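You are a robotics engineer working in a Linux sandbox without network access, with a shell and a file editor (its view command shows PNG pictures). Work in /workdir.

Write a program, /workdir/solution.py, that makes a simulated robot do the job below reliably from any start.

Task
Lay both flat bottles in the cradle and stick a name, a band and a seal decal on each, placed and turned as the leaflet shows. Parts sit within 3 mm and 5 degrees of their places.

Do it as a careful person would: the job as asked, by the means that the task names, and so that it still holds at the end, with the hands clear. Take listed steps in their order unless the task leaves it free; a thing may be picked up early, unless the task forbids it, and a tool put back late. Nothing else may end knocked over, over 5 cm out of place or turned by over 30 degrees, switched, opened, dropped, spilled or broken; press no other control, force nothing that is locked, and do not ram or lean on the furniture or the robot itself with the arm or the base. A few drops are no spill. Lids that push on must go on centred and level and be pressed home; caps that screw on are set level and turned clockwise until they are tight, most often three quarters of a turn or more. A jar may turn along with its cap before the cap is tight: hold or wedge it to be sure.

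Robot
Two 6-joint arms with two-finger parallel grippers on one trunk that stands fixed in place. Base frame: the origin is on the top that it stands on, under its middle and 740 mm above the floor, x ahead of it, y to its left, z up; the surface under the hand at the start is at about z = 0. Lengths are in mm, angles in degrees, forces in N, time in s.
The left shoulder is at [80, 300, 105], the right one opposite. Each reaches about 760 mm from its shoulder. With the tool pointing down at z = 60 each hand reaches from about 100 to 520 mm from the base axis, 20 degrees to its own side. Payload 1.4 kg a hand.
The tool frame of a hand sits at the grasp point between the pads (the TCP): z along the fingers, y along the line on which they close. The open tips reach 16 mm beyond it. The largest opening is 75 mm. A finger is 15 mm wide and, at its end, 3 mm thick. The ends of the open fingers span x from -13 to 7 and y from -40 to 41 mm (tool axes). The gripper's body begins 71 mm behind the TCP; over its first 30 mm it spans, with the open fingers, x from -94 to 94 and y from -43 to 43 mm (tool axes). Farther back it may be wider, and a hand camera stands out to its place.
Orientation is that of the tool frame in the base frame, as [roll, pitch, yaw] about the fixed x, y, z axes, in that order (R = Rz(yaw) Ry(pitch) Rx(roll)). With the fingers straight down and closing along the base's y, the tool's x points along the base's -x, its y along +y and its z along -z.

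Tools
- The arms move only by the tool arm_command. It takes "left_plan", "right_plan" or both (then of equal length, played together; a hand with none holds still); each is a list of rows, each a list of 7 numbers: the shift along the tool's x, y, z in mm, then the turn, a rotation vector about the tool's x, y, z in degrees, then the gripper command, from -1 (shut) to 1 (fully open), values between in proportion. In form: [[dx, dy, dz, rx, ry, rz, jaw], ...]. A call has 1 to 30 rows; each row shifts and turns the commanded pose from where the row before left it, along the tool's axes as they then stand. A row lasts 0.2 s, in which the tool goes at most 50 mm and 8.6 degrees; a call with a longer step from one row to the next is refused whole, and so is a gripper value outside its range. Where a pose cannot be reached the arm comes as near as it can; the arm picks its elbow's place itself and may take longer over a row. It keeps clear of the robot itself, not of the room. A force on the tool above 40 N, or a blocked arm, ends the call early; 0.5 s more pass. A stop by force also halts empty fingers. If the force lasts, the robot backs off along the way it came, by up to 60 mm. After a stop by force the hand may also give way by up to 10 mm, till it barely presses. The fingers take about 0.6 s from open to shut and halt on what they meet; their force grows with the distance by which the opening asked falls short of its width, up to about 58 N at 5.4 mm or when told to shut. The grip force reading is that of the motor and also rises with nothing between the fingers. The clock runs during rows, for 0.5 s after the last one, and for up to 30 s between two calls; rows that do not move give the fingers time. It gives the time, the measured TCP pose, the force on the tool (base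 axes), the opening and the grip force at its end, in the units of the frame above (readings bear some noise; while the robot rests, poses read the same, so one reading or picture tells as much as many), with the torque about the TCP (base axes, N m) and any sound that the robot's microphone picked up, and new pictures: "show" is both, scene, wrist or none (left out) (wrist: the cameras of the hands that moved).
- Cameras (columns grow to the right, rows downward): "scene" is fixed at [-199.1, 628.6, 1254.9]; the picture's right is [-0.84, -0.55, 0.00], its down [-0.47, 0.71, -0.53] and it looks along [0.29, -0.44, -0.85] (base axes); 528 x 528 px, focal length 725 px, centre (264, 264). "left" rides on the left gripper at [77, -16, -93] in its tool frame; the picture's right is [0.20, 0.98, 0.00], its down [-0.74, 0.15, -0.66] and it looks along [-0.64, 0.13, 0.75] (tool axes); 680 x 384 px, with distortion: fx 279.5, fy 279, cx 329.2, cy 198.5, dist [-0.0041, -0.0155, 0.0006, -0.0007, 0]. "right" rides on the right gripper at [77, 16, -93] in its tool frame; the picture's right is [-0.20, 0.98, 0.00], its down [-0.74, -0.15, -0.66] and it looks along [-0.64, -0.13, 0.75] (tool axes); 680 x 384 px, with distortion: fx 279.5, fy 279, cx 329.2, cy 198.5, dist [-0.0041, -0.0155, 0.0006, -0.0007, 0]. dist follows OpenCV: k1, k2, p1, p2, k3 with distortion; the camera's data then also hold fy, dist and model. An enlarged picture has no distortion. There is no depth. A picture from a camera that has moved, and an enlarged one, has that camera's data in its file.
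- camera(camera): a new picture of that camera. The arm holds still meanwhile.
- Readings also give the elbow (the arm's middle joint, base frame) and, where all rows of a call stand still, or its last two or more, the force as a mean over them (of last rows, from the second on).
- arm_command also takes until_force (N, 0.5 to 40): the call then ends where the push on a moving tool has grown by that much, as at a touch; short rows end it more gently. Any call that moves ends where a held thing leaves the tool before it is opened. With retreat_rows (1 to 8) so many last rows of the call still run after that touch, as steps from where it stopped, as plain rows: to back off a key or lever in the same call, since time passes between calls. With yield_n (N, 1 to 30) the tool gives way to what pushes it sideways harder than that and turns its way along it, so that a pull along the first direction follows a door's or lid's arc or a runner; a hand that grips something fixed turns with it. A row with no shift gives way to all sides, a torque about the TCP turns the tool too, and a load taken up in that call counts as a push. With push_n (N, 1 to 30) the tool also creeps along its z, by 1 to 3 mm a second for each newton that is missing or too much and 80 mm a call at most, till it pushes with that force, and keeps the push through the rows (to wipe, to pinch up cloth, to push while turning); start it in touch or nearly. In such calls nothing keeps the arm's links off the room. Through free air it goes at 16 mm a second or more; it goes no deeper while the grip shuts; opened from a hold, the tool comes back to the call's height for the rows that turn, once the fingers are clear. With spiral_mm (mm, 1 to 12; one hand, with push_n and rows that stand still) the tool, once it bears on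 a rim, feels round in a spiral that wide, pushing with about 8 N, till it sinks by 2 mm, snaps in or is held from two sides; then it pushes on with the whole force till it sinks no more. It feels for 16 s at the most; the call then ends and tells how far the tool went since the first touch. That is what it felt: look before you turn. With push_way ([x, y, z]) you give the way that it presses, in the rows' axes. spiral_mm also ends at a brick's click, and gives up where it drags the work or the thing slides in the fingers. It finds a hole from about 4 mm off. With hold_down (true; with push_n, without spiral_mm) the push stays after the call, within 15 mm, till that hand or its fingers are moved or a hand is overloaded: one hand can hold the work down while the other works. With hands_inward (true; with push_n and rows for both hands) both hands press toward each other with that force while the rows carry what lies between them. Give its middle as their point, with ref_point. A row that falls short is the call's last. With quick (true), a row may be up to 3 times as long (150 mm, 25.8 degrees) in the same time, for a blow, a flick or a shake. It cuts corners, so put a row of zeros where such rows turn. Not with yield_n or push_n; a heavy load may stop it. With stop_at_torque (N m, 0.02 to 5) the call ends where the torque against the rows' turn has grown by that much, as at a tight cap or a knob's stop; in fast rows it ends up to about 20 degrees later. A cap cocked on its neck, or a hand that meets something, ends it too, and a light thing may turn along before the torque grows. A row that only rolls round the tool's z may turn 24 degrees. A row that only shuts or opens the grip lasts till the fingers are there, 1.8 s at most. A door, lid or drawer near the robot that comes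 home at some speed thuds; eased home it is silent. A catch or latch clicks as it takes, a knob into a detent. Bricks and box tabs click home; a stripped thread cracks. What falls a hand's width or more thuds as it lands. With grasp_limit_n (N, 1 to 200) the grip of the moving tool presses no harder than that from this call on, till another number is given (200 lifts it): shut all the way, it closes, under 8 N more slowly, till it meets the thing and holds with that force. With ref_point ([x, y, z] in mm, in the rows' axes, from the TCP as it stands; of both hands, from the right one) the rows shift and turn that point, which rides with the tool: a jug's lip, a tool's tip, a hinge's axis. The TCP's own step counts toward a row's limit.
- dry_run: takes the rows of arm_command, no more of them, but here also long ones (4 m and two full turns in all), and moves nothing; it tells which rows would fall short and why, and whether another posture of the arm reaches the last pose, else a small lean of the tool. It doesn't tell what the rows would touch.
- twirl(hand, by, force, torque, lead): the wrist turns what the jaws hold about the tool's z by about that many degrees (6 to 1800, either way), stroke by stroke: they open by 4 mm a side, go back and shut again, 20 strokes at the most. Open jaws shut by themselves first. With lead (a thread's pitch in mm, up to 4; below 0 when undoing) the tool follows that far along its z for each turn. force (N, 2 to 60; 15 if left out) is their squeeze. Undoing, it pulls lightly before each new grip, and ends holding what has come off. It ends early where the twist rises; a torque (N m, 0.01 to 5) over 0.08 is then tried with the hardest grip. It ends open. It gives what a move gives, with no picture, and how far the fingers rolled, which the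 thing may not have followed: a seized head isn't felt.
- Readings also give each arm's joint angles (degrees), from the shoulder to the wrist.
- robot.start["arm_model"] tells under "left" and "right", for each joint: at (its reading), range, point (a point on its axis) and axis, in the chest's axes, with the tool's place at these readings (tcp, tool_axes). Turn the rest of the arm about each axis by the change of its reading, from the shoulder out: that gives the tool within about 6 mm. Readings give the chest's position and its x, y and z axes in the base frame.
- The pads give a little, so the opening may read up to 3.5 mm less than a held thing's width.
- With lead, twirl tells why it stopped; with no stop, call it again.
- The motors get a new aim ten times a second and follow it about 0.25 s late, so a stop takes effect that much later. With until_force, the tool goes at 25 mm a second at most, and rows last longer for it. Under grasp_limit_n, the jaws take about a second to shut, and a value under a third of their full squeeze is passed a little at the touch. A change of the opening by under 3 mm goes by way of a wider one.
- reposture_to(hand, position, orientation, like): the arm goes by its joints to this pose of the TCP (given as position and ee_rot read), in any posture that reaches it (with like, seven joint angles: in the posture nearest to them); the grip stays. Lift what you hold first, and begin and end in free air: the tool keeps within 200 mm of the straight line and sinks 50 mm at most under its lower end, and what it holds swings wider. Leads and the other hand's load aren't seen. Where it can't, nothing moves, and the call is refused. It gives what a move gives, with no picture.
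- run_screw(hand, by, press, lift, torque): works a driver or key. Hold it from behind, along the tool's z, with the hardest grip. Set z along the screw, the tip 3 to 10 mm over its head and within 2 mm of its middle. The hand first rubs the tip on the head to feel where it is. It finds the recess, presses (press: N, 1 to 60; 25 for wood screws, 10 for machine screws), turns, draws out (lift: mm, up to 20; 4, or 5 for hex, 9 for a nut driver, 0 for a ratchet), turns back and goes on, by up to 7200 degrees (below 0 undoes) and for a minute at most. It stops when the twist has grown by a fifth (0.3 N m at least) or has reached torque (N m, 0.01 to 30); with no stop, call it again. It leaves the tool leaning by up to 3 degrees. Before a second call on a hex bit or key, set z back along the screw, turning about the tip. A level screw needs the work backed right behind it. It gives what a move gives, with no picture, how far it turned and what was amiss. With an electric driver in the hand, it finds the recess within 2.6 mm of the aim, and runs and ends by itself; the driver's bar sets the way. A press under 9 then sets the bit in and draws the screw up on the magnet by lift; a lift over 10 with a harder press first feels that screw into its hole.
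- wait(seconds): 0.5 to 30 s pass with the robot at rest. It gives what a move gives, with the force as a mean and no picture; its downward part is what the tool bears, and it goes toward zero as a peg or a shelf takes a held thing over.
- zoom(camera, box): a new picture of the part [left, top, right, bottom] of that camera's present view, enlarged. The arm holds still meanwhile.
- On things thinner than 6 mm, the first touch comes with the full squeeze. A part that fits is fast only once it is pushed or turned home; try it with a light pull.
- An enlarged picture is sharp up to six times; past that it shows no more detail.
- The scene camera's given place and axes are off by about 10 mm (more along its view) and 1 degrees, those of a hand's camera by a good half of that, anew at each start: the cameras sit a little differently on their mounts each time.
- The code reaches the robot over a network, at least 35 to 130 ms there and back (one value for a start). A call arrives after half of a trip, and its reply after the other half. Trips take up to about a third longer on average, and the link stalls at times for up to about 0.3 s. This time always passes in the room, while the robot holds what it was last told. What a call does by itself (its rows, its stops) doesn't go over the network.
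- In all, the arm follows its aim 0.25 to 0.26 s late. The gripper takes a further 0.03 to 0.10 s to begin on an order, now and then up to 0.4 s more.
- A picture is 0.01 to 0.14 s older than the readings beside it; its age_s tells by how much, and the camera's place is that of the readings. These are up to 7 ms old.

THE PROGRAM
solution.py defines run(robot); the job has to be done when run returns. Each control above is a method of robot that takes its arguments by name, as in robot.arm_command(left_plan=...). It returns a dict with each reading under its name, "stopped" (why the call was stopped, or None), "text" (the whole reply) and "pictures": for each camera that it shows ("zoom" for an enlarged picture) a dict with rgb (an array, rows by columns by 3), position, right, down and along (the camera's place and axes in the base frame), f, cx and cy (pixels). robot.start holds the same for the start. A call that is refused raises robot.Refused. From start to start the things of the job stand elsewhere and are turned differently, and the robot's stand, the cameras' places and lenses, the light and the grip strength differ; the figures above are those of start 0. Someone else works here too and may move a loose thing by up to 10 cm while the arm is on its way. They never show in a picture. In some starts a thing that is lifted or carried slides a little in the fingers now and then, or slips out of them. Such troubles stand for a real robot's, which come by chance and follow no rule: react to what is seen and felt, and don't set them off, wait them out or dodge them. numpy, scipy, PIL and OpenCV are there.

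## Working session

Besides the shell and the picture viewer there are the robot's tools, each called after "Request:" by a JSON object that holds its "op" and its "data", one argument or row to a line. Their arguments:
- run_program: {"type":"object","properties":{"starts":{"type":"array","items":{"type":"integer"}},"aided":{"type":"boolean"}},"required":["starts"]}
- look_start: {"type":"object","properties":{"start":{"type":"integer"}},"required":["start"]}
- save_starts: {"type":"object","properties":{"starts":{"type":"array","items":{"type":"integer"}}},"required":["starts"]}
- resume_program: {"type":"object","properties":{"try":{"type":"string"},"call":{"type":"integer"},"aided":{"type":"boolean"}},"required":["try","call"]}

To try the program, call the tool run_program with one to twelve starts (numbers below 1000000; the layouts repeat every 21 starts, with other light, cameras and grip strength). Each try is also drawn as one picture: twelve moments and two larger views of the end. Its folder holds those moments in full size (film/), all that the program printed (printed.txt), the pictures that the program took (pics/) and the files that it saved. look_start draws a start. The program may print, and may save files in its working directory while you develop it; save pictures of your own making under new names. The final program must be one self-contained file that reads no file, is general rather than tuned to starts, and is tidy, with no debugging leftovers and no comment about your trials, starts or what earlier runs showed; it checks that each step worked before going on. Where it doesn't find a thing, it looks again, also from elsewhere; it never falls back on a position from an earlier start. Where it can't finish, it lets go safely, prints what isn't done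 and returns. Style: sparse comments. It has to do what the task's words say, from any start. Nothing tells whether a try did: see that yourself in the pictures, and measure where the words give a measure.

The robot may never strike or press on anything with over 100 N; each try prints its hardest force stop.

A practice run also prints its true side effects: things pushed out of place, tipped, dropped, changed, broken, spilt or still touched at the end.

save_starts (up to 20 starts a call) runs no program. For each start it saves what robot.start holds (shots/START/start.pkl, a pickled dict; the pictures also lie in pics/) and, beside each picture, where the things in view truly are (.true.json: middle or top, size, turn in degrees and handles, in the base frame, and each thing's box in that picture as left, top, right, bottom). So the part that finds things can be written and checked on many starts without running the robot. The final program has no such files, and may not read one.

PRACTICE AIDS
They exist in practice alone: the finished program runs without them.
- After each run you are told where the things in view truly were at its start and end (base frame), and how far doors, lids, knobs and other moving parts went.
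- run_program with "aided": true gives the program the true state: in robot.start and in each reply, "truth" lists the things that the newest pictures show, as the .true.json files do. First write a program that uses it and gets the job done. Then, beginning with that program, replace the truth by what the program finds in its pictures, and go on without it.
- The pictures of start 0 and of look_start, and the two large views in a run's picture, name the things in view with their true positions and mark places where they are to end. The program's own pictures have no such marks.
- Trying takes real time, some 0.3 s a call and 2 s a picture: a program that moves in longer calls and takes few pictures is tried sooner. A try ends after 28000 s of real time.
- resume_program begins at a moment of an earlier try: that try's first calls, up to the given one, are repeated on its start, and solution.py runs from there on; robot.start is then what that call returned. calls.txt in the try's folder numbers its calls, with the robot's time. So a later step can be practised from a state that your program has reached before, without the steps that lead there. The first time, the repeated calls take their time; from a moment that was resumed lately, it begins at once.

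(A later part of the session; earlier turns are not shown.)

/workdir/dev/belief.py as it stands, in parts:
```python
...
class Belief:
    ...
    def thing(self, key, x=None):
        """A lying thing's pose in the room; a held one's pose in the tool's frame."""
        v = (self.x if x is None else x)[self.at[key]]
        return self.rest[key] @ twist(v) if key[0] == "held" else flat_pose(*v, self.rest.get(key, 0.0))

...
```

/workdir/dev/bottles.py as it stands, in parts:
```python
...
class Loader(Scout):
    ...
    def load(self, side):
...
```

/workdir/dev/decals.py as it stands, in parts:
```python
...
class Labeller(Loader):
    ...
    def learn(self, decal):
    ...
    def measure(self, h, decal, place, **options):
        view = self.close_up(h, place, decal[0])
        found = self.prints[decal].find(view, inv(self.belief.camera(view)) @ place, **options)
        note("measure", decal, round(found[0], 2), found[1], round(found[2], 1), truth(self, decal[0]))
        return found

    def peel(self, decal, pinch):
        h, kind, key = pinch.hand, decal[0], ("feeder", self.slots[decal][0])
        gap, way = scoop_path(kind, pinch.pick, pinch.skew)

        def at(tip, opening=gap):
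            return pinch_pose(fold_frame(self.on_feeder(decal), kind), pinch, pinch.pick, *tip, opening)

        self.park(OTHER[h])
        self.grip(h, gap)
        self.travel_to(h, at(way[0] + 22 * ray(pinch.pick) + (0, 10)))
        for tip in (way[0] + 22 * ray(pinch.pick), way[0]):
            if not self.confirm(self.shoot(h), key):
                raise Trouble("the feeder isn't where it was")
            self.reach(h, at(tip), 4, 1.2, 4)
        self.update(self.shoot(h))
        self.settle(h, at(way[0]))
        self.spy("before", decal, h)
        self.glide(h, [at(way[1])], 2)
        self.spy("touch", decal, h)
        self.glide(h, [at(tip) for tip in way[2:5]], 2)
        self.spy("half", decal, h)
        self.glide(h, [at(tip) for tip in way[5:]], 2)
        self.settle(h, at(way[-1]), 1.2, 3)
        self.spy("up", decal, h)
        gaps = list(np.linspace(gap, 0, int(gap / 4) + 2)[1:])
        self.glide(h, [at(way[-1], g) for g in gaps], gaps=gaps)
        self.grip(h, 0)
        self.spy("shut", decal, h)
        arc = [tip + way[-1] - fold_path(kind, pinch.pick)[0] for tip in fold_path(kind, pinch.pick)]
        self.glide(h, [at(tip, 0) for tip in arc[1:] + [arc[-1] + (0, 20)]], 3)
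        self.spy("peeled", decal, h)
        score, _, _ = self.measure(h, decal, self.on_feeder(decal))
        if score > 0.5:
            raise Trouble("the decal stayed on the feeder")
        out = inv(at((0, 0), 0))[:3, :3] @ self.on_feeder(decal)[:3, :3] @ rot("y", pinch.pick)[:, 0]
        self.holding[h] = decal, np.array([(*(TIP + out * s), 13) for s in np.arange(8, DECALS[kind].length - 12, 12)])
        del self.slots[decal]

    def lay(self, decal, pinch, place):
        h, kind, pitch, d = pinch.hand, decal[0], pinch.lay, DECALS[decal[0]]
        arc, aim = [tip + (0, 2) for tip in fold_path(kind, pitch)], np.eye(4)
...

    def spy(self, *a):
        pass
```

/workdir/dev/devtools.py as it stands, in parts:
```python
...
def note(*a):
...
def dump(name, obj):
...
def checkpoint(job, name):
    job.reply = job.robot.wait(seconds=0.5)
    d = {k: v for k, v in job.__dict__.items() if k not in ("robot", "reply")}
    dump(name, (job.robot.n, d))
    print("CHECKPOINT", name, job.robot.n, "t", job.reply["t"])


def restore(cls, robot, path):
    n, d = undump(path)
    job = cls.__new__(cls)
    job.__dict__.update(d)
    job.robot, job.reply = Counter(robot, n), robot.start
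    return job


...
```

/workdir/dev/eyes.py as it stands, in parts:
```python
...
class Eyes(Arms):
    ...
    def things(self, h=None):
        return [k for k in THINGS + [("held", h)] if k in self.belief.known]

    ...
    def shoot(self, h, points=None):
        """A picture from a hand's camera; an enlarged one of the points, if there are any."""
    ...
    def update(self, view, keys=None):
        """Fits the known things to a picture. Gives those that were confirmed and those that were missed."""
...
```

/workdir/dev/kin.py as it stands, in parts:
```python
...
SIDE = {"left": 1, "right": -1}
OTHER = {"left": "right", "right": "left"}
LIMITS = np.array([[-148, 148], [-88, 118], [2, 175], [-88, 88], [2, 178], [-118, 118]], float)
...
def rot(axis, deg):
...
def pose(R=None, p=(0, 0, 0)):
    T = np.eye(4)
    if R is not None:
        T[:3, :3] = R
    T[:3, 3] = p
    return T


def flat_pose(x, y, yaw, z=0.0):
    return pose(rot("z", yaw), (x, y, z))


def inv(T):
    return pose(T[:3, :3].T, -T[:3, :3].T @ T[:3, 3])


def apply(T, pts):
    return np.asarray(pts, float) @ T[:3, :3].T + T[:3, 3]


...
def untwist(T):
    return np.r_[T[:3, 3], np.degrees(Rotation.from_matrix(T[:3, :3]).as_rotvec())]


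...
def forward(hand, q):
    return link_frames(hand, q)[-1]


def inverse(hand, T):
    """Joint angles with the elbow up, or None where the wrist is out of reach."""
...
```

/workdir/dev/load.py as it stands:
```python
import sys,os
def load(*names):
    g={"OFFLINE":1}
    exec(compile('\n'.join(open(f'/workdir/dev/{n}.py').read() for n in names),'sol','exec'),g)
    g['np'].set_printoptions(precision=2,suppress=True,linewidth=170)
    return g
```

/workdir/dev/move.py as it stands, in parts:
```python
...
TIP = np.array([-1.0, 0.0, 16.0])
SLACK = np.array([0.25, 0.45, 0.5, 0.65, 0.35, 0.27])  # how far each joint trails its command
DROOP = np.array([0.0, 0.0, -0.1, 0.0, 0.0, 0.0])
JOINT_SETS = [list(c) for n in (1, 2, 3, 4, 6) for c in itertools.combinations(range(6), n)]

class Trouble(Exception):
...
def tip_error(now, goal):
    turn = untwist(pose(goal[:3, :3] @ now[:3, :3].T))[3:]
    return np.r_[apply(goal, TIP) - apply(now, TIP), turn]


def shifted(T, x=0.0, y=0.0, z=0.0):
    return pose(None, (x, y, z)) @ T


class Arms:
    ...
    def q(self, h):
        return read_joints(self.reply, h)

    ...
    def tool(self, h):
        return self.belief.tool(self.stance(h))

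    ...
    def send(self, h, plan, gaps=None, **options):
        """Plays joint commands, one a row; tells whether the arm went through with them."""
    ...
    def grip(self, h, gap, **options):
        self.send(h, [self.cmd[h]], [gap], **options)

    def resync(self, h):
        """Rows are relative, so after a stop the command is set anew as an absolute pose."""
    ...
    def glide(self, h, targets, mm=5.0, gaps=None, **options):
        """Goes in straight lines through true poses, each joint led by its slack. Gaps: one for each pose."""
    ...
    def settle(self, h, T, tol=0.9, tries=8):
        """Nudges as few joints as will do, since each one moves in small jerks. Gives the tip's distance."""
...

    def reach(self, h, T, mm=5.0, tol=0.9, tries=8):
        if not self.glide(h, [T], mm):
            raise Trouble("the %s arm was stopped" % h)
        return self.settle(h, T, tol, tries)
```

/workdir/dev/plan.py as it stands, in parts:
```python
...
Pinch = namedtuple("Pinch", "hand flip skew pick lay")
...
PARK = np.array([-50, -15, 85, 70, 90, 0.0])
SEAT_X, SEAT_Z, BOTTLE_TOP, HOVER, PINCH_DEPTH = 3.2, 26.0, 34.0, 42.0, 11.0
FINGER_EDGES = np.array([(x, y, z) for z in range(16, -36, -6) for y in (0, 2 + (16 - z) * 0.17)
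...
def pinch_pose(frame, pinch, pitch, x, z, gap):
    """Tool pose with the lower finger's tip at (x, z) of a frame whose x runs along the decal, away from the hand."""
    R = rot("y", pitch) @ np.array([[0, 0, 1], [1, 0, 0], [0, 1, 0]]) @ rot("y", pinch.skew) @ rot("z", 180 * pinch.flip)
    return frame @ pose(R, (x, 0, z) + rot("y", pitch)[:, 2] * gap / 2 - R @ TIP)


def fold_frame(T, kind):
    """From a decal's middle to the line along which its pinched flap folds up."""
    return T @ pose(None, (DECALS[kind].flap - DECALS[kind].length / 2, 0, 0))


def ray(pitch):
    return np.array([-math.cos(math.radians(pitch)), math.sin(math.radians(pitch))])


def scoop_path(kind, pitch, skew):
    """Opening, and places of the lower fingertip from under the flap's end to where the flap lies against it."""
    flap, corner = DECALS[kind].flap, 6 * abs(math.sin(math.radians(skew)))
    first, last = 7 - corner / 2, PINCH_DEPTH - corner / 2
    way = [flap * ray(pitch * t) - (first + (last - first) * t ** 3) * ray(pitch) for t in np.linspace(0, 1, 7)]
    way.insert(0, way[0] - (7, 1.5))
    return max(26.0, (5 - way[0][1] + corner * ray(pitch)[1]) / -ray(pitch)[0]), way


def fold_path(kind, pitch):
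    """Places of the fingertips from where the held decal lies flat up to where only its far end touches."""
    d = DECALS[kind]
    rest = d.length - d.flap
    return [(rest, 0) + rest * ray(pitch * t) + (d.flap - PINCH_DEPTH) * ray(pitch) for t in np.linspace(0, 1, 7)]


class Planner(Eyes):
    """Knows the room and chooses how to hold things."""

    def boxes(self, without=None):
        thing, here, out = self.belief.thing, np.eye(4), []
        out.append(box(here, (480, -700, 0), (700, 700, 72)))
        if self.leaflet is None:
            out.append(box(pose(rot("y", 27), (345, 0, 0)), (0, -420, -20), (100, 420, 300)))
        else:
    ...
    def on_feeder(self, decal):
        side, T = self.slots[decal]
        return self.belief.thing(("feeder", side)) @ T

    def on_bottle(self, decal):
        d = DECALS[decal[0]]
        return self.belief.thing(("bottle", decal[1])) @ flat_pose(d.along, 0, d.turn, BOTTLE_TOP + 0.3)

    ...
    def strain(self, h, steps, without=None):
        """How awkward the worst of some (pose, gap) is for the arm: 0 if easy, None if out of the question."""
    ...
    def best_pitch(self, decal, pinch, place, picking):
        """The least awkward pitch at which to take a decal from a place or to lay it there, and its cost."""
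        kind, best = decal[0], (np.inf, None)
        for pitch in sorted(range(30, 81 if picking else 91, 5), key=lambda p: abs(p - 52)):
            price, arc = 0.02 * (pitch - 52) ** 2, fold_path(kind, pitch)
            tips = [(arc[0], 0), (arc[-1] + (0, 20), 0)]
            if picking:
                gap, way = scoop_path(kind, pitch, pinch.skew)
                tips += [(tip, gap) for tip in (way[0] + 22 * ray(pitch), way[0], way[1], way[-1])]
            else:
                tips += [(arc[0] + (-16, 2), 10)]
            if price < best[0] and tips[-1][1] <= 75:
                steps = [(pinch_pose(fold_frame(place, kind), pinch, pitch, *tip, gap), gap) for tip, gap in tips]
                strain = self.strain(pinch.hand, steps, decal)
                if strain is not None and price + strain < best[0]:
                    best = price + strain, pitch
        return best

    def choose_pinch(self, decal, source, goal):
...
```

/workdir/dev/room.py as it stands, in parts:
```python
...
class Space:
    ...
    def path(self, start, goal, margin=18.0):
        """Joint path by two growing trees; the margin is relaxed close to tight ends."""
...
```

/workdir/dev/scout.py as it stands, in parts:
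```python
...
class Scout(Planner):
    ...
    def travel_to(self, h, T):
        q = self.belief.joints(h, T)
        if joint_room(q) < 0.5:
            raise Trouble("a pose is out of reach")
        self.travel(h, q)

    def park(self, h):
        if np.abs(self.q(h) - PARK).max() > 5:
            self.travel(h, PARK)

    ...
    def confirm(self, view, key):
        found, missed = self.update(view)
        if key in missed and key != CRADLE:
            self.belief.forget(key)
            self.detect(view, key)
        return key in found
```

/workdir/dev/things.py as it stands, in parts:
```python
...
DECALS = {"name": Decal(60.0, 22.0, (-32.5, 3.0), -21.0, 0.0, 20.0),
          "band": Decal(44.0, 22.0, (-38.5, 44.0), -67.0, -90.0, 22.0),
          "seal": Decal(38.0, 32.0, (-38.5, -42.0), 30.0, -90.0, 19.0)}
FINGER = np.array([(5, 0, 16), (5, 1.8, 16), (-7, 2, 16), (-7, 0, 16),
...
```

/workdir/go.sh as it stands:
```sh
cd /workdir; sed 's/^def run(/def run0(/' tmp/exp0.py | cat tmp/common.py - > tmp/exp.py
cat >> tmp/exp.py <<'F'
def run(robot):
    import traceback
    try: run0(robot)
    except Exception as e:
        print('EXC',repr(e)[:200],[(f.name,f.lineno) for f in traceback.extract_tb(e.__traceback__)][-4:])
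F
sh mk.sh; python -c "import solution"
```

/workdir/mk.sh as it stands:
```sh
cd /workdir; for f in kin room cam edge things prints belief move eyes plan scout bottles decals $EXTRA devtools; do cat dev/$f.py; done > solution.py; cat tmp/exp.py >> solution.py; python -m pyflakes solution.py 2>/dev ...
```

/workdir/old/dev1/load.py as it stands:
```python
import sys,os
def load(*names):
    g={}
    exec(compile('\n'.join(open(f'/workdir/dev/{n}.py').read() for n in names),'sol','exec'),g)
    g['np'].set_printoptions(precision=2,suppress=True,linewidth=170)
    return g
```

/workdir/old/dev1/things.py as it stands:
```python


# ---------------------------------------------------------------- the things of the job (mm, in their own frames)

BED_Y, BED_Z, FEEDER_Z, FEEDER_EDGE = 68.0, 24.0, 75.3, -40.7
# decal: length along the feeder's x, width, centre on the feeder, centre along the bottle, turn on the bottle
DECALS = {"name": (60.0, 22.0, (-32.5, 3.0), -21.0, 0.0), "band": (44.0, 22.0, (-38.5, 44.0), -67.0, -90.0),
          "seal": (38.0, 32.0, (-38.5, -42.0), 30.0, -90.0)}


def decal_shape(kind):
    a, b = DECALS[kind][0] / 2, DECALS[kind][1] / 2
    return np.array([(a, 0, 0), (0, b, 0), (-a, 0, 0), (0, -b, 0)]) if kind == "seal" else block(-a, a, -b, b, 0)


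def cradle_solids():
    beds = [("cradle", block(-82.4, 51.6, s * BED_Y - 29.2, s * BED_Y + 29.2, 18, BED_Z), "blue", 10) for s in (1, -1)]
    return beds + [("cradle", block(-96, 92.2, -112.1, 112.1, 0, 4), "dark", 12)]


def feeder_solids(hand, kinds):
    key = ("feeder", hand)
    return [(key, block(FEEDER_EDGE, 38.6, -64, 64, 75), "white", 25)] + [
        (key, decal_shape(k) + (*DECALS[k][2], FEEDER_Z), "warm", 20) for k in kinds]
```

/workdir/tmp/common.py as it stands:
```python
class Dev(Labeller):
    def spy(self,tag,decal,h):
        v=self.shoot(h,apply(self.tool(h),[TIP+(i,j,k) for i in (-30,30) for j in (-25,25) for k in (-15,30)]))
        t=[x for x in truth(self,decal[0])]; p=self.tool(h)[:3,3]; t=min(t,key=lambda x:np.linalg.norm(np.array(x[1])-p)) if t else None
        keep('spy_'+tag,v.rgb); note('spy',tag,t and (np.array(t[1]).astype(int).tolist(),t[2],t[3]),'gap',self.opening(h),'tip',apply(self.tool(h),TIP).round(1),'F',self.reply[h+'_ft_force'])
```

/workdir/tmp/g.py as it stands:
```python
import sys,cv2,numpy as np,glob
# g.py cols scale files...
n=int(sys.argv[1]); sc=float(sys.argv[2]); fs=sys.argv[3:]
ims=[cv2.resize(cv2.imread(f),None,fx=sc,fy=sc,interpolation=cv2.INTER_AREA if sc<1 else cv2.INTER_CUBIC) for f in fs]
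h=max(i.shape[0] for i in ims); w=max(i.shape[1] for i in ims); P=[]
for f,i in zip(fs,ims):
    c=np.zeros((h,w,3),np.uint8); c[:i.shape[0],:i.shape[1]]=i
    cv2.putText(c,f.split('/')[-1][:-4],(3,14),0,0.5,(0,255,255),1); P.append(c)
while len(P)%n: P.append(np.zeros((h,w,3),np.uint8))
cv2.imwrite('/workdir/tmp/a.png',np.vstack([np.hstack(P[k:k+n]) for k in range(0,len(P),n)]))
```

Request:
{"op": "run_program", "data": {
  "starts": [12,7],
  "aided": true
}}

```text
start 12: the program ran to its end; ended at 246 s after 177 calls; force stops 0; side effects: none; picture: runs/042_start12/film.png
truly, at the start (base frame, mm): flat red bottle middle [271.0, 341.0, 17.0], turned -68.0 degrees; band decal middle [255.0, 206.0, 75.0], turned 18.0 degrees; name decal middle [273.0, 169.0, 75.0], turned -72.0 degrees; blue seal decal middle [282.0, 124.0, 75.0], turned 18.0 degrees; flat red bottle middle [115.0, -485.0, 17.0], turned -79.0 degrees; band decal middle [268.0, -185.0, 75.0], turned 9.0 degrees; name decal middle [281.0, -224.0, 75.0], turned -81.0 degrees; green seal decal middle [282.0, -270.0, 75.0], turned 9.0 degrees; decal feeder middle [313.0, -222.0, 38.0], turned -81.0 degrees; decal feeder middle [305.0, 176.0, 38.0], turned -72.0 degrees; name decal carton middle [560.0, -390.0, 35.0], turned -87.0 degrees; decal squeegee middle [315.0, -60.0, 30.0], turned -90.0 degrees; leaflet middle [530.0, -24.0, 133.0], turned -89.0 degrees; seal decal carton middle [550.0, -565.0, 35.0], turned -95.0 degrees
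truly, at the end (base frame, mm): flat red bottle middle [271.0, 341.0, 17.0], turned -68.0 degrees; band decal middle [255.0, 206.0, 75.0], turned 18.0 degrees; name decal middle [273.0, 169.0, 75.0], turned -72.0 degrees; blue seal decal middle [282.0, 124.0, 75.0], turned 18.0 degrees; flat red bottle middle [115.0, -485.0, 17.0], turned -79.0 degrees; band decal middle [268.0, -185.0, 75.0], turned 9.0 degrees; name decal middle [281.0, -224.0, 75.0], turned -81.0 degrees; green seal decal middle [282.0, -270.0, 75.0], turned 9.0 degrees; decal squeegee middle [315.0, -60.0, 30.0], turned -90.0 degrees; decal feeder middle [313.0, -222.0, 38.0], turned -81.0 degrees; decal feeder middle [305.0, 176.0, 38.0], turned -72.0 degrees; leaflet middle [530.0, -24.0, 133.0], turned -89.0 degrees

start 7: the program ran to its end; ended at 256 s after 202 calls; force stops 0; side effects: none; picture: runs/042_start7/film.png
truly, at the start (base frame, mm): flat red bottle middle [345.0, 309.0, 17.0], turned -59.0 degrees; band decal middle [83.0, 162.0, 75.0], turned 35.0 degrees; name decal middle [112.0, 132.0, 75.0], turned -55.0 degrees; blue seal decal middle [133.0, 92.0, 75.0], turned 35.0 degrees; flat red bottle middle [247.0, -464.0, 17.0], turned -61.0 degrees; band decal middle [207.0, -276.0, 75.0], turned 37.0 degrees; name decal middle [237.0, -305.0, 75.0], turned -53.0 degrees; green seal decal middle [259.0, -344.0, 75.0], turned 37.0 degrees; decal feeder middle [264.0, -287.0, 38.0], turned -53.0 degrees; name decal carton middle [560.0, -390.0, 35.0], turned -87.0 degrees; decal squeegee middle [315.0, -60.0, 30.0], turned -90.0 degrees; decal feeder middle [140.0, 148.0, 38.0], turned -55.0 degrees; leaflet middle [485.0, -1.0, 133.0], turned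 -97.0 degrees; seal decal carton middle [550.0, -565.0, 35.0], turned -95.0 degrees
truly, at the end (base frame, mm): flat red bottle middle [345.0, 309.0, 17.0], turned -59.0 degrees; band decal middle [83.0, 162.0, 75.0], turned 35.0 degrees; name decal middle [112.0, 132.0, 75.0], turned -55.0 degrees; blue seal decal middle [133.0, 92.0, 75.0], turned 35.0 degrees; flat red bottle middle [247.0, -464.0, 17.0], turned -61.0 degrees; band decal middle [207.0, -276.0, 75.0], turned 37.0 degrees; name decal middle [237.0, -305.0, 75.0], turned -53.0 degrees; green seal decal middle [259.0, -344.0, 75.0], turned 37.0 degrees; decal squeegee middle [315.0, -60.0, 30.0], turned -90.0 degrees; decal feeder middle [140.0, 148.0, 38.0], turned -55.0 degrees; decal feeder middle [264.0, -287.0, 38.0], turned -53.0 degrees; leaflet middle [485.0, -1.0, 133.0], turned -97.0 degrees
```

```bash
cd /workdir && cat > tmp/fr5.py <<'E'
import re,sys,glob,pickle,numpy as np
np.set_printoptions(precision=2,suppress=True,linewidth=170)
for d in sys.argv[1:]:
    L=open(d+'/log.txt').read().splitlines()
    vec=lambda l:np.array(l[l.index('[')+1:l.index(']')].split(),float)
    G=np.array([vec(l) for l in L if 'glide' in l]); S=[(int(l.split()[2]),np.linalg.norm(vec(l)[:3])) for l in L if 'settle' in l]
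    print(d,[l for l in L if 'skip' in l]); print(' glide rms',np.sqrt((G**2).mean(0)),'max',np.linalg.norm(G[:,:3],axis=1).max().round(1)); print(' settle',' '.join('%d:%.1f'%s for s in S))
    D=pickle.load(open(d+'/fr.pkl','rb'))
    for h in ('left','right'):
        X=[x for x in D if x[0]==h]; dq=np.array([x[4]-x[2] for x in X]); lag=np.array([x[5]-x[4] for x in X]); n=np.array([x[1] for x in X])
        for sg in (1,-1):
            M=(dq*sg>0.25)&(np.abs(dq).max(1)<6)[:,None]
            print(' ',h,sg,'lag',np.array([lag[M[:,j],j].mean() for j in range(6)]),'std',np.array([lag[M[:,j],j].std() for j in range(6)]))
E
python tmp/fr5.py runs/042*
```

```text
runs/042_start12 []
 glide rms [0.85 0.66 1.25 0.23 0.23 0.22] max 3.9
 settle 4:0.8 5:0.8 2:0.6 1:0.7 1:0.7 8:0.9 0:0.8 0:0.8 0:0.4 2:0.5 2:0.7 0:0.6 0:0.9 1:0.8 0:0.5 2:0.3 0:0.7 1:0.4 0:0.5 0:0.5 0:0.7 1:0.6 3:0.4 0:0.7 2:0.8 1:0.8 0:0.5 1:0.1 3:0.7 2:0.7 1:0.2 5:0.6 1:0.5 3:0.7 1:0.6 1:0.2 3:0.8 2:0.4 0:0.9 3:0.2 4:0.5 1:0.4 2:0.6 1:0.6 2:0.7 0:0.5 3:0.7 2:0.8 7:0.2 2:0.9 0:0.7 1:0.9 5:0.7 1:0.1 0:0.7 1:0.9 3:0.8 3:0.6 3:0.3 1:0.6
  left 1 lag [0.15 0.36 0.51 0.64 0.35 0.32] std [0.29 0.17 0.22 0.2  0.24 0.23]
  left -1 lag [-0.16 -0.54 -0.66 -0.71 -0.27 -0.28] std [0.31 0.26 0.16 0.17 0.25 0.24]
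  right 1 lag [0.03 0.39 0.59 0.53 0.32 0.24] std [0.31 0.16 0.24 0.2  0.33 0.22]
  right -1 lag [-0.3  -0.37 -0.58 -0.74 -0.51 -0.41] std [0.49 0.25 0.18 0.21 0.34 0.39]
runs/042_start7 []
 glide rms [0.85 0.93 1.26 0.26 0.23 0.2 ] max 3.8
 settle 0:0.4 2:0.6 1:0.9 2:0.2 4:0.8 3:0.5 2:0.9 4:0.6 4:0.8 2:0.6 1:0.7 1:0.5 0:0.8 1:0.4 0:0.4 3:0.3 3:0.3 0:0.5 1:0.5 2:0.9 3:0.6 1:0.7 1:0.2 0:0.6 8:0.9 5:0.8 3:0.4 1:0.9 0:0.7 3:0.7 1:0.7 3:0.7 2:0.5 1:0.4 1:0.9 0:0.5 2:0.8 8:0.5 2:0.9 3:0.8 2:0.5 2:0.6 1:0.7 1:0.7 7:0.7 4:0.4 1:0.8 3:0.8 0:0.5 8:1.1 1:0.7 1:0.8 4:0.1 2:0.9 1:0.6 0:0.8 2:0.7 4:0.8 0:0.7 1:0.4
  left 1 lag [0.22 0.26 0.55 0.56 0.45 0.27] std [0.36 0.18 0.25 0.16 0.35 0.28]
  left -1 lag [-0.25 -0.45 -0.64 -0.54 -0.41 -0.4 ] std [0.28 0.31 0.18 0.19 0.26 0.22]
  right 1 lag [0.14 0.29 0.56 0.56 0.18 0.2 ] std [0.44 0.23 0.19 0.19 0.42 0.4 ]
  right -1 lag [-0.01 -0.4  -0.63 -0.52 -0.25 -0.19] std [0.56 0.2  0.31 0.18 0.39 0.46]
```

```bash
cd /workdir && sed -i 's/^SLACK = .*/SLACK = np.array([0.17, 0.38, 0.58, 0.6, 0.35, 0.29])  # how far each joint trails its command/; s/^DROOP = .*/DROOP = np.array([0.0, -0.05, -0.04, 0.0, 0.0, 0.0])/' dev/move.py && ls runs/031_start4/ov | tail -22 | tr '\n' ' '; python tmp/g.py 3 0.8 runs/031_start4/ov/{302,304,306,311,314,330,341,352,354}spy*.jpg runs/031_start4/ov/3[89]*spy_{touch,half,up}.jpg
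```

```text
350match.jpg 352spy_open.jpg 354spy_off.jpg 356.jpg 360.jpg 361.jpg 361print.jpg 365.jpg 370.jpg 376.jpg 385spy_before.jpg 387spy_touch.jpg 389spy_half.jpg 394spy_up.jpg 397spy_shut.jpg 399spy_peeled.jpg 403.jpg 408.jpg 413spy_over.jpg 415spy_bent.jpg 425.jpg 426spy_down.jpg 
```

View /workdir/tmp/a.png

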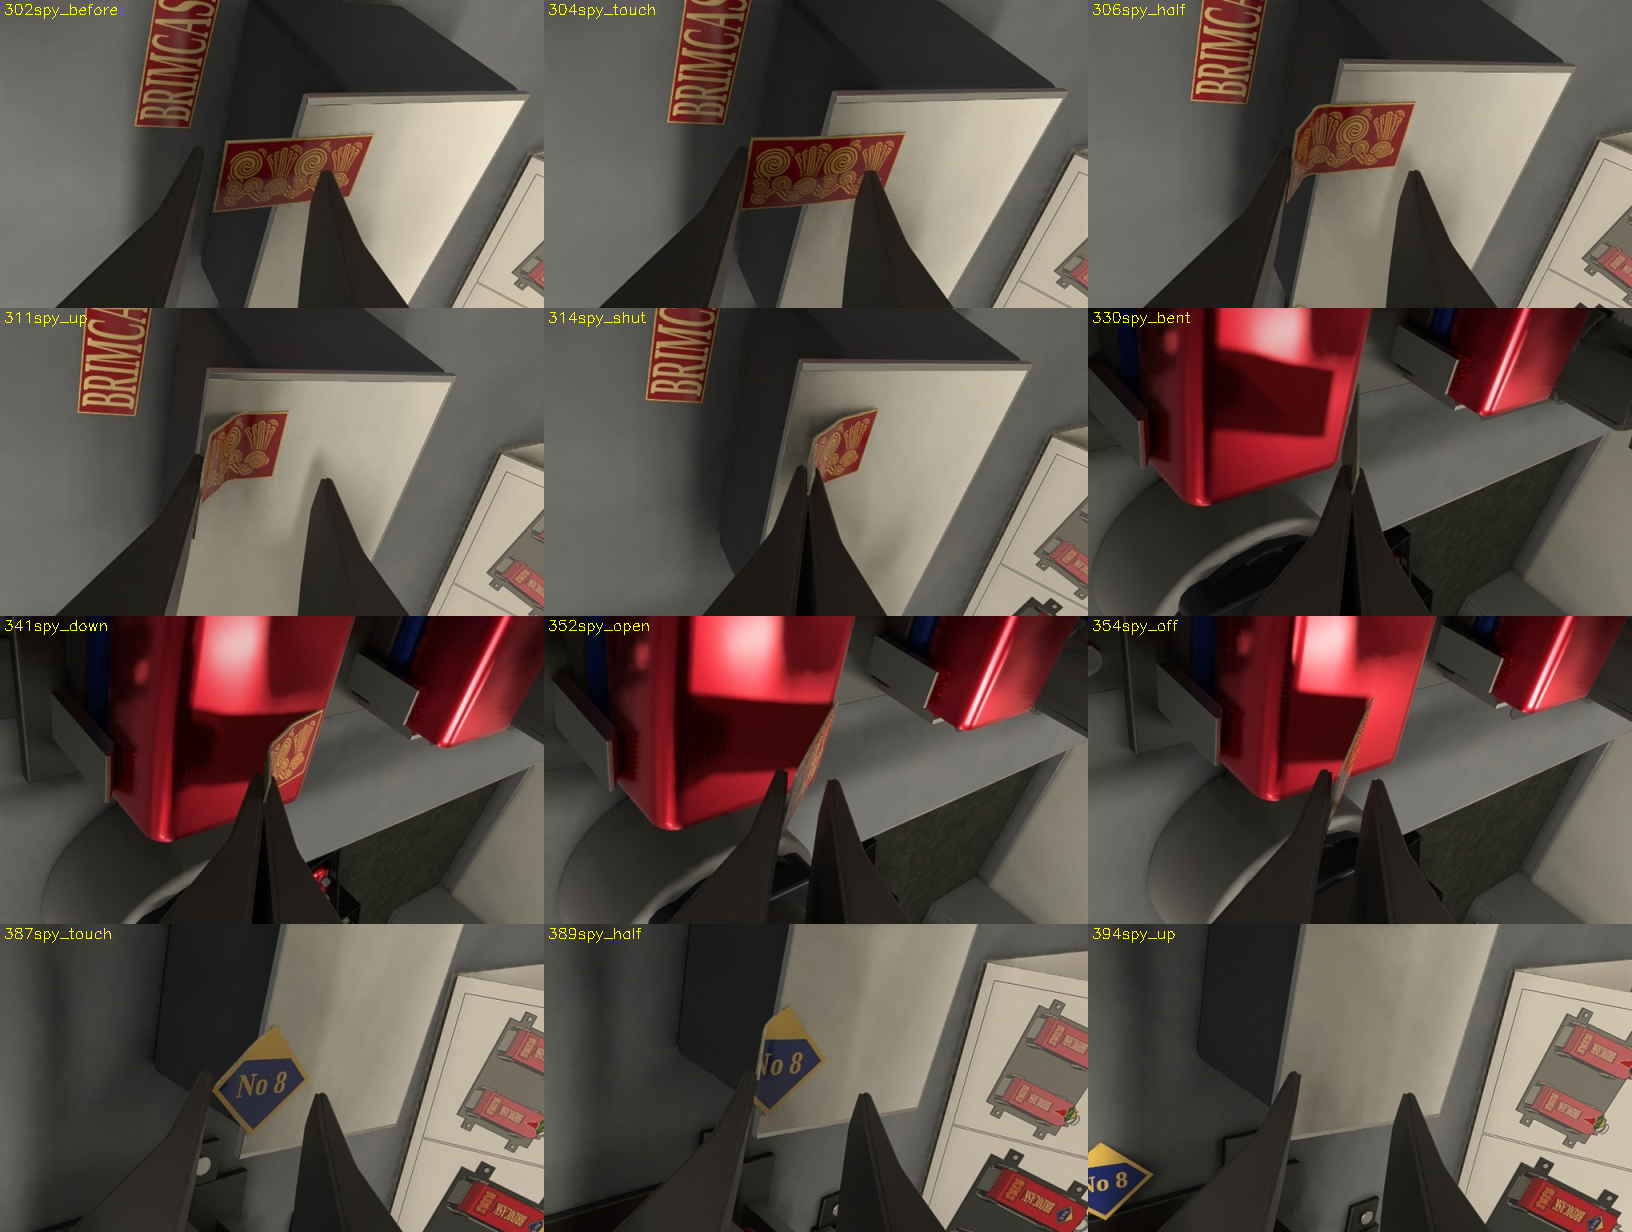

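```bash
cd /workdir && cat >> tmp/common.py <<'E'
def resume(robot,path):
    J=restore(Dev,robot,path)
    for h in SIDE:
        if h not in J.holding: J.cmd[h]=J.q(h); J.resync(h)
    return J
E
cat > tmp/exp0.py <<'E'
def run(robot):
    J=resume(robot,'/workdir/runs/031_start4/bottles.pkl'); out=[]
    for h,yaw,pitch in (('left',0,70),('left',-90,55),('right',90,60),('right',0,80)):
        P=Pinch(h,0,0,0,0); F=J.belief.thing(('bottle',h))@flat_pose(-10,0,yaw,34)
        J.park(OTHER[h]); J.grip(h,0)
        for flip in (0,1):
            P=P._replace(flip=flip)
            if J.strain(h,[(pinch_pose(F,P,pitch,0,z,0),0) for z in (5,25)]) is not None: break
        else: note('skip',h,yaw); continue
        J.travel_to(h,pinch_pose(F,P,pitch,0,25,0)); J.update(J.shoot(h)); J.reach(h,pinch_pose(F,P,pitch,0,3,0))
        q0=J.q(h); T0=forward(h,q0)
        for d in (3,6,9,12,15,18,21,24,12,0):
            c=inverse(h,shifted(T0,z=-d)); J.send(h,[(c+J.cmd[h])/2,c,c,c])
            out.append((h,J.cmd[h],J.q(h),J.reply[h+'_ft_force'],J.reply[h+'_moment']))
            note(h,d,apply(inv(F)@J.tool(h),TIP).round(1),J.reply[h+'_ft_force'],J.cmd[h]-J.q(h))
        J.glide(h,[pinch_pose(F,P,pitch,0,25,0)])
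    dump('k',out)
E
sh go.sh
```

```text
(no output)
```

Request:
{"op": "resume_program", "data": {
  "try": "031_start4",
  "call": 142,
  "aided": true
}}

```text
start 4: the program ran to its end; ended at 323 s after 70 calls; force stops 0; side effects: none; picture: runs/043_start4/film.png
truly, at the start (base frame, mm): flat red bottle middle [314.0, 345.0, 17.0], turned -78.0 degrees; band decal middle [194.0, 223.0, 75.0], turned -4.0 degrees; name decal middle [197.0, 182.0, 75.0], turned -94.0 degrees; blue seal decal middle [187.0, 138.0, 75.0], turned -4.0 degrees; flat red bottle middle [270.0, -455.0, 17.0], turned -71.0 degrees; band decal middle [266.0, -183.0, 75.0], turned -7.0 degrees; name decal middle [267.0, -225.0, 75.0], turned -97.0 degrees; green seal decal middle [255.0, -269.0, 75.0], turned -7.0 degrees; decal feeder middle [299.0, -232.0, 38.0], turned -97.0 degrees; name decal carton middle [560.0, -390.0, 35.0], turned -87.0 degrees; decal feeder middle [229.0, 176.0, 38.0], turned -94.0 degrees; leaflet middle [512.0, -58.0, 133.0], turned -87.0 degrees; decal squeegee middle [315.0, -60.0, 30.0], turned -90.0 degrees; seal decal carton middle [550.0, -565.0, 35.0], turned -95.0 degrees
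truly, at the end (base frame, mm): flat red bottle middle [168.0, 8.0, 43.0], turned -90.0 degrees; blue seal decal middle [187.0, 138.0, 75.0], turned -4.0 degrees; flat red bottle middle [169.0, -127.0, 43.0], turned -90.0 degrees; band decal middle [266.0, -183.0, 75.0], turned -7.0 degrees; name decal middle [267.0, -225.0, 75.0], turned -97.0 degrees; green seal decal middle [255.0, -269.0, 75.0], turned -7.0 degrees; decal squeegee middle [315.0, -60.0, 30.0], turned -90.0 degrees; decal feeder middle [299.0, -232.0, 38.0], turned -97.0 degrees; decal feeder middle [229.0, 176.0, 38.0], turned -94.0 degrees; leaflet middle [512.0, -58.0, 133.0], turned -87.0 degrees
```

```bash
cd /workdir && d=$(ls -d runs/* | tail -1); grep -v "fit\|settle" $d/log.txt; cat > tmp/k.py <<'E'
import sys; sys.path.insert(0,'dev')
from load import load
globals().update(load('kin'))
import glob,pickle
D=pickle.load(open(sorted(glob.glob('runs/*/k.pkl'))[-1],'rb')); A=[];B=[]
for h,c,q,F,M in D:
    T=forward(h,q); J=np.array([np.r_[(forward(h,q+e*1e-3)[:3,3]-T[:3,3])/1000,np.radians(untwist(pose(forward(h,q+e*1e-3)[:3,:3]@T[:3,:3].T))[3:])]/np.radians(1e-3) for e in np.eye(6)])
    A.append(np.radians(c-q)); B.append(-J@np.r_[F,M])
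A,B=np.array(A),np.array(B)
for j in range(6):
    p=np.polyfit(A[:,j],B[:,j],1); print(j+1,p,np.std(B[:,j]-np.polyval(p,A[:,j])).round(3),np.ptp(B[:,j]).round(2))
E
python tmp/k.py
```

```text
150 left 3 [-0.5 -0.4  1.5] [-0.2, -1.2, 0.6] [-0.04  0.15  0.16 -0.2   0.01  0.01]
151 left 6 [-0.1 -0.8  0.9] [-1.0, -0.7, 1.4] [-0.    0.24  0.57 -0.61  0.01 -0.  ]
152 left 9 [-0.1 -0.8  0.8] [-0.2, -1.9, 5.2] [-0.01  0.36  1.09 -1.25  0.01 -0.01]
153 left 12 [-0.5 -1.   0.6] [-0.9, -2.6, 6.8] [-0.1   0.51  1.51 -1.82 -0.09 -0.  ]
154 left 15 [-0.2 -1.   0.6] [-2.5, -2.2, 7.9] [-0.11  0.66  2.01 -2.46 -0.19 -0.06]
155 left 18 [ 0.1 -0.8  0.3] [-1.9, -0.3, 10.3] [-0.21  0.87  2.28 -2.9  -0.48 -0.04]
156 left 21 [-0.1 -0.8  0.2] [-2.7, -2.1, 10.6] [-0.38  1.65  1.95 -2.74 -0.78 -0.06]
157 left 24 [ 0.1 -0.7  0.2] [-3.3, -0.9, 13.6] [-0.41  1.88  2.33 -3.28 -0.88 -0.04]
158 left 12 [ 0.4 -0.5  0.5] [-2.4, 0.6, 6.6] [-0.37  1.27  0.38 -0.75 -0.88  0.06]
159 left 0 [1.9 0.  3.8] [0.4, 1.9, -0.8] [-0.11  0.69 -0.78  0.69 -0.86  0.11]
169 left 3 [1.2 0.1 2.7] [-0.1, -0.1, 0.6] [ 0.03  0.15  0.55 -0.48 -0.04  0.03]
170 left 6 [ 0.7 -0.7  0.5] [1.3, -0.6, 1.1] [-0.04  0.41  0.55 -0.72 -0.01 -0.  ]
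171 left 9 [ 2.6 -0.3  0.6] [-0.6, -0.1, 2.1] [-0.1   0.63  0.78 -0.52 -0.08 -0.09]
172 left 12 [3.8 0.1 0.1] [-0.4, 0.7, 3.3] [-0.1   0.88  0.93 -0.45 -0.08 -0.08]
173 left 15 [6.4 1.  0.5] [-0.2, 1.1, 3.8] [-0.1   1.06  1.07 -0.01 -0.1  -0.09]
174 left 18 [7.2 1.5 0.3] [-0.4, 1.6, 5.5] [-0.11  1.32  1.41 -0.23 -0.17 -0.11]
175 left 21 [9.6 2.4 0.4] [-1.4, 3.6, 5.5] [-0.07  1.44  1.57  0.11 -0.14 -0.14]
176 left 24 [11.7  3.   0.5] [-2.2, 3.7, 7.4] [-0.06  1.73  1.63  0.46 -0.11 -0.09]
177 left 12 [10.   2.2  0.6] [-0.5, 0.0, 0.5] [-0.04  0.56 -0.06  2.8  -0.01 -0.04]
178 left 0 [3.  0.6 0. ] [-0.2, 0.1, -0.5] [ 0.01 -0.4  -0.64  1.76 -0.03  0.06]
186 right 3 [-0.1  0.5  2.2] [-0.1, 0.3, 0.7] [-0.1   0.21  0.4  -0.57 -0.02 -0.  ]
187 right 6 [-0.3  0.5  1.3] [-0.3, -1.1, 2.7] [-0.05  0.33  0.83 -1.17  0.01  0.05]
188 right 9 [-0.2  0.6  0.9] [0.9, -2.2, 6.3] [-0.07  0.5   1.33 -1.84  0.01  0.02]
189 right 12 [-0.1  0.7  0.8] [0.0, -4.6, 9.8] [-0.06  0.7   1.86 -2.61  0.05  0.03]
190 right 15 [0.  1.  0.7] [1.2, -5.4, 11.5] [ 0.29  0.97  2.17 -3.25  0.66  0.  ]
191 right 18 [0.1 0.7 0.8] [1.0, -8.0, 15.4] [ 0.75  1.34  2.42 -3.76  1.23  0.06]
192 right 21 [ 0.3  0.9 -0.1] [1.3, -10.0, 17.6] [ 0.72  1.28  2.95 -4.48  1.28  0.03]
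193 right 24 [ 0.   0.9 -0.8] [1.2, -11.8, 21.2] [ 0.9   1.48  3.33 -5.17  1.42  0.04]
194 right 12 [0.2 0.9 0.9] [-0.3, -7.3, 11.0] [ 0.87  1.13  1.07 -2.03  1.39 -0.  ]
195 right 0 [0.5 0.1 1.7] [-0.8, -1.5, -1.1] [ 0.4   0.4  -0.89  0.7   0.8   0.11]
202 right 3 [-0.4 -0.2  3.1] [0.9, 0.2, 0.8] [ 0.05  0.11  0.48 -0.6   0.   -0.05]
203 right 6 [-0.5 -0.6  0.9] [-0.1, 1.2, 2.1] [ 0.07  0.25  0.54 -0.81  0.05 -0.03]
204 right 9 [-0.6 -0.1  0.8] [0.8, 1.4, 5.8] [-0.02  0.4   1.1  -1.46  0.   -0.12]
205 right 12 [-0.4 -0.2  0.6] [-0.4, 1.0, 8.7] [ 0.04  0.5   1.64 -2.15  0.   -0.11]
206 right 15 [-0.8 -0.1  0.4] [-1.2, 0.4, 11.0] [-0.06  0.67  2.14 -2.87  0.   -0.11]
207 right 18 [-0.3 -0.1  0.5] [-2.3, 1.8, 14.2] [ 0.03  0.99  2.58 -3.42 -0.02 -0.11]
208 right 21 [-0.7 -0.   0.4] [-2.4, 1.6, 14.1] [-0.19  1.59  2.77 -3.87 -0.2  -0.18]
209 right 24 [-0.6 -0.1  0.3] [-2.2, 1.4, 19.1] [-0.24  1.83  3.22 -4.53 -0.3  -0.22]
210 right 12 [ 0.1 -0.6  0.5] [-0.6, 0.3, 9.5] [-0.06  1.12  1.05 -1.69 -0.3  -0.09]
211 right 0 [1.2 1.1 2.8] [-0.6, -0.6, -1.0] [ 0.01  0.49 -0.61  0.6  -0.32 -0.02]
1 [87.6  -0.07] 0.305 2.54
2 [91.73  0.07] 0.646 4.03
3 [65.1   0.15] 0.347 4.93
4 [5.89 0.08] 0.257 1.33
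5 [10.78 -0.04] 0.165 0.83
6 [-12.03   0.01] 0.04 0.17
```

```bash
cd /workdir && python - <<'E'
s=open('dev/things.py').read()
s=s.replace('-67.0, -90.0, 22.0)','-67.0, -90.0, 14.7)').replace('30.0, -90.0, 19.0)','30.0, -90.0, 12.7)')
open('dev/things.py','w').write(s)

s=open('dev/plan.py').read()
s=s.replace("SEAT_X, SEAT_Z, BOTTLE_TOP, HOVER, PINCH_DEPTH = 3.2, 26.0, 34.0, 42.0, 11.0","SEAT_X, SEAT_Z, BOTTLE_TOP, HOVER = 3.2, 26.0, 34.0, 42.0")
old=s[s.index('def scoop_path'):s.index('class Planner')]
new='''def stand_off(kind, skew):
    """How far from the fold the middle of the fingertips pinches the flap."""
    return max(0.42 * DECALS[kind].flap, 3.5 + 6 * abs(math.sin(math.radians(skew))))


def scoop_path(kind, pitch, skew):
    """Opening, and places of the lower fingertip from behind the flap's end to where the flap is partly raised."""
    flap, corner, (back, up) = DECALS[kind].flap, 6 * abs(math.sin(math.radians(skew))), ray(pitch)
    first, last = 7 - corner / 2, flap * math.cos(math.radians(30)) - stand_off(kind, skew)
    way = [flap * ray((pitch - 30) * t) - (first + (last - first) * t) * ray(pitch) for t in np.linspace(0, 1, 5)]
    way.insert(0, way[0] - (0, min(2.5 / -back, 6) * up))
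    way.insert(0, way[0] - (6, 0))
    return max(flap + 4, (4 - way[0][1] + corner * up) / -back), way


def fold_path(kind, pitch, stand):
    """Places of the fingertips from where the held decal lies flat up to where only its far end touches."""
    rest = DECALS[kind].length - DECALS[kind].flap
    return [(rest, 0) + rest * ray(pitch * t) + stand * ray(pitch) for t in np.linspace(0, 1, 7)]


'''
s=s.replace(old,new)
s=s.replace("fold_path(kind, pitch)\n","fold_path(kind, pitch, stand_off(kind, pinch.skew))\n")
s=s.replace("key=lambda p: abs(p - 52)","key=lambda p: abs(p - 48)").replace("(pitch - 52) ** 2","(pitch - 48) ** 2")
open('dev/plan.py','w').write(s)

s=open('dev/move.py').read()
s=s.replace('''JOINT_SETS =''','''STIFFNESS = np.array([80.0, 80.0, 80.0, 10.0, 10.0, 10.0])  # N m per radian
JOINT_SETS =''')
s=s.replace('''    def reach(self, h, T''','''    def bear(self, h, newtons):
        """Presses the fingertips straight down where they stand, and eases off again. Gives the force felt."""
        q = self.q(h)
        sink = np.array([tip_error(forward(h, q + e * 0.01), forward(h, q))[2] * 100 for e in np.eye(6)])
        give = np.degrees(np.degrees(sink * newtons / 1000) / STIFFNESS)
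        give = np.clip(q + give + np.tanh(give / 0.3) * SLACK, LIMITS[:, 0] + 0.3, LIMITS[:, 1] - 0.3) - q
        n = int(np.abs(give).max() / 2) + 3
        self.send(h, [q + give * min(k / n, 1) for k in range(1, n + 4)])
        force = self.reply[h + "_ft_force"][2]
        note("  bear", self.reply[h + "_ft_force"], tip_error(forward(h, q), forward(h, self.q(h))).round(1))
        q, give = self.q(h), self.cmd[h] - self.q(h)
        self.send(h, [q + give * k / n for k in range(n - 1, -1, -1)])
        return force

    def reach(self, h, T''')
open('dev/move.py','w').write(s)

s=open('dev/decals.py').read()
old=s[s.index('    def peel('):s.index('    def spy(')]
new='''    def peel(self, decal, pinch):
        h, kind, key, pitch = pinch.hand, decal[0], ("feeder", self.slots[decal][0]), pinch.pick
        (gap, way), flap = scoop_path(kind, pitch, pinch.skew), DECALS[kind].flap

        def at(tip, opening=gap):
            return pinch_pose(fold_frame(self.on_feeder(decal), kind), pinch, pitch, *tip, opening)

        self.park(OTHER[h])
        self.grip(h, gap)
        self.travel_to(h, at(way[0] + 22 * ray(pitch) + (0, 10)))
        for tip in (way[0] + 22 * ray(pitch), way[0]):
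            if not self.confirm(self.shoot(h), key):
                raise Trouble("the feeder isn't where it was")
            self.reach(h, at(tip), 4, 1.2, 4)
        self.update(self.shoot(h))
        self.reach(h, at(way[1] - (1, 0)), 2, 1.0)
        self.spy("before", decal, h)
        self.glide(h, [at(tip) for tip in way[2:]], 2)
        self.spy("raised", decal, h)
        gaps = list(np.linspace(gap, flap, int((gap - flap) / 3.5) + 1)[1:])
        self.glide(h, [at(way[-1], g) for g in gaps], gaps=gaps)
        self.settle(h, at(way[-1], flap), 1.0, 5)
        self.spy("ready", decal, h)
        self.grip(h, 0)
        self.spy("shut", decal, h)
        self.measure(h, decal, self.on_feeder(decal), held=True)
        tip = apply(inv(fold_frame(self.on_feeder(decal), kind)) @ self.tool(h), TIP)
        self.stand = float(tip[[0, 2]] @ ray(pitch))
        note("stand", tip, self.stand)
        arc = fold_path(kind, pitch, self.stand)
        self.glide(h, [at(tip, 0) for tip in arc[1:] + [arc[-1] + (0, 20)]], 3)
        self.spy("peeled", decal, h)
        score, _, _ = self.measure(h, decal, self.on_feeder(decal))
        if score > 0.5:
            raise Trouble("the decal stayed on the feeder")
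        out = inv(at((0, 0), 0))[:3, :3] @ self.on_feeder(decal)[:3, :3] @ rot("y", pitch)[:, 0]
        self.holding[h] = decal, np.array([(*(TIP + out * s), 13) for s in np.arange(8, DECALS[kind].length - 12, 12)])
        del self.slots[decal]

    def lay(self, decal, pinch, place):
        h, kind, pitch, d = pinch.hand, decal[0], pinch.lay, DECALS[decal[0]]
        arc, aim = fold_path(kind, pitch, self.stand), np.eye(4)
        lead = max(0.0, (pitch - 55) / 5)

        def at(tip, opening=0.0):
            return pinch_pose(fold_frame(place() @ aim, kind), pinch, pitch, *tip, opening)

        self.travel_to(h, at(arc[-1] + (lead, 22)))
        for z in (10, 3):
            self.update(self.shoot(h))
            self.reach(h, at(arc[-1] + (lead, z)), 4, 1.2, 4)
        down = [tip + (lead * k / 6, 2 - k / 3) for k, tip in enumerate(arc)][::-1]
        self.glide(h, [at(tip) for tip in down], 2.5)
        self.settle(h, at(down[-1]))
        self.spy("low", decal, h)
        self.measure(h, decal, place(), held=True)
        self.glide(h, [at(arc[0] - (0, 1))], 1.5)
        self.spy("down", decal, h)
        self.measure(h, decal, place(), held=True)
        return at

'''
s=s.replace(old,new)
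open('dev/decals.py','w').write(s)
E
cat > tmp/exp0.py <<'E'
def run(robot):
    J=resume(robot,'/workdir/runs/031_start4/bottles.pkl')
    for kind in ('name','band','seal'):
        decal=(kind,'left'); J.learn(decal)
        P=J.choose_pinch(decal,J.on_feeder(decal),J.on_bottle(decal))[0][1]; h=P.hand; note(P)
        J.peel(decal,P); J.P=tuple(P); checkpoint(J,kind+'1')
        at=J.lay(decal,P,lambda:J.on_bottle(decal)); checkpoint(J,kind+'2')
        J.bear(h,10); J.spy('pressed',decal,h); J.measure(h,decal,J.on_bottle(decal),held=True)
        F=fold_frame(J.on_bottle(decal),kind); tip=apply(inv(F)@J.tool(h),TIP)[[0,2]]
        J.glide(h,[at(tip,g) for g in (5,10)],gaps=[5,10]); J.spy('open',decal,h)
        back=np.array([-DECALS[kind].flap-5,max(tip[1],4)])
        J.glide(h,[at(back,10)],2); J.spy('off',decal,h); del J.holding[h]
        J.glide(h,[at(back+(0,25),10)],5); J.update(J.shoot(h)); J.spy('end',decal,h); J.measure(h,decal,J.on_bottle(decal))
E
sh go.sh
```

```text
(no output)
```

Request:
{"op": "resume_program", "data": {
  "try": "031_start4",
  "call": 142,
  "aided": true
}}

```text
start 4: the program ran to its end; ended at 410 s after 164 calls; force stops 0; side effects: none; picture: runs/044_start4/film.png
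truly, at the start (base frame, mm): flat red bottle middle [314.0, 345.0, 17.0], turned -78.0 degrees; band decal middle [194.0, 223.0, 75.0], turned -4.0 degrees; name decal middle [197.0, 182.0, 75.0], turned -94.0 degrees; blue seal decal middle [187.0, 138.0, 75.0], turned -4.0 degrees; flat red bottle middle [270.0, -455.0, 17.0], turned -71.0 degrees; band decal middle [266.0, -183.0, 75.0], turned -7.0 degrees; name decal middle [267.0, -225.0, 75.0], turned -97.0 degrees; green seal decal middle [255.0, -269.0, 75.0], turned -7.0 degrees; decal feeder middle [299.0, -232.0, 38.0], turned -97.0 degrees; name decal carton middle [560.0, -390.0, 35.0], turned -87.0 degrees; decal feeder middle [229.0, 176.0, 38.0], turned -94.0 degrees; leaflet middle [512.0, -58.0, 133.0], turned -87.0 degrees; decal squeegee middle [315.0, -60.0, 30.0], turned -90.0 degrees; seal decal carton middle [550.0, -565.0, 35.0], turned -95.0 degrees
truly, at the end (base frame, mm): flat red bottle middle [168.0, 8.0, 43.0], turned -90.0 degrees; band decal middle [100.0, 5.0, 60.0], turned -91.0 degrees; name decal middle [207.0, 182.0, 75.0], turned -96.0 degrees; blue seal decal middle [200.0, 6.0, 63.0], turned -78.0 degrees; flat red bottle middle [169.0, -127.0, 43.0], turned -90.0 degrees; band decal middle [266.0, -183.0, 75.0], turned -7.0 degrees; name decal middle [267.0, -225.0, 75.0], turned -97.0 degrees; green seal decal middle [255.0, -269.0, 75.0], turned -7.0 degrees; decal feeder middle [229.0, 176.0, 38.0], turned -94.0 degrees; decal squeegee middle [315.0, -60.0, 30.0], turned -90.0 degrees; decal feeder middle [299.0, -232.0, 38.0], turned -97.0 degrees; leaflet middle [512.0, -58.0, 133.0], turned -87.0 degrees; seal decal carton middle [550.0, -565.0, 35.0],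 turned -95.0 degrees; name decal carton middle [560.0, -390.0, 35.0], turned -87.0 degrees
CHECKPOINT name1 170 t 255.7
CHECKPOINT name2 188 t 274.6
CHECKPOINT band1 225 t 319.9
CHECKPOINT band2 242 t 338.6
CHECKPOINT seal1 280 t 383.3
CHECKPOINT seal2 294 t 399.2
```

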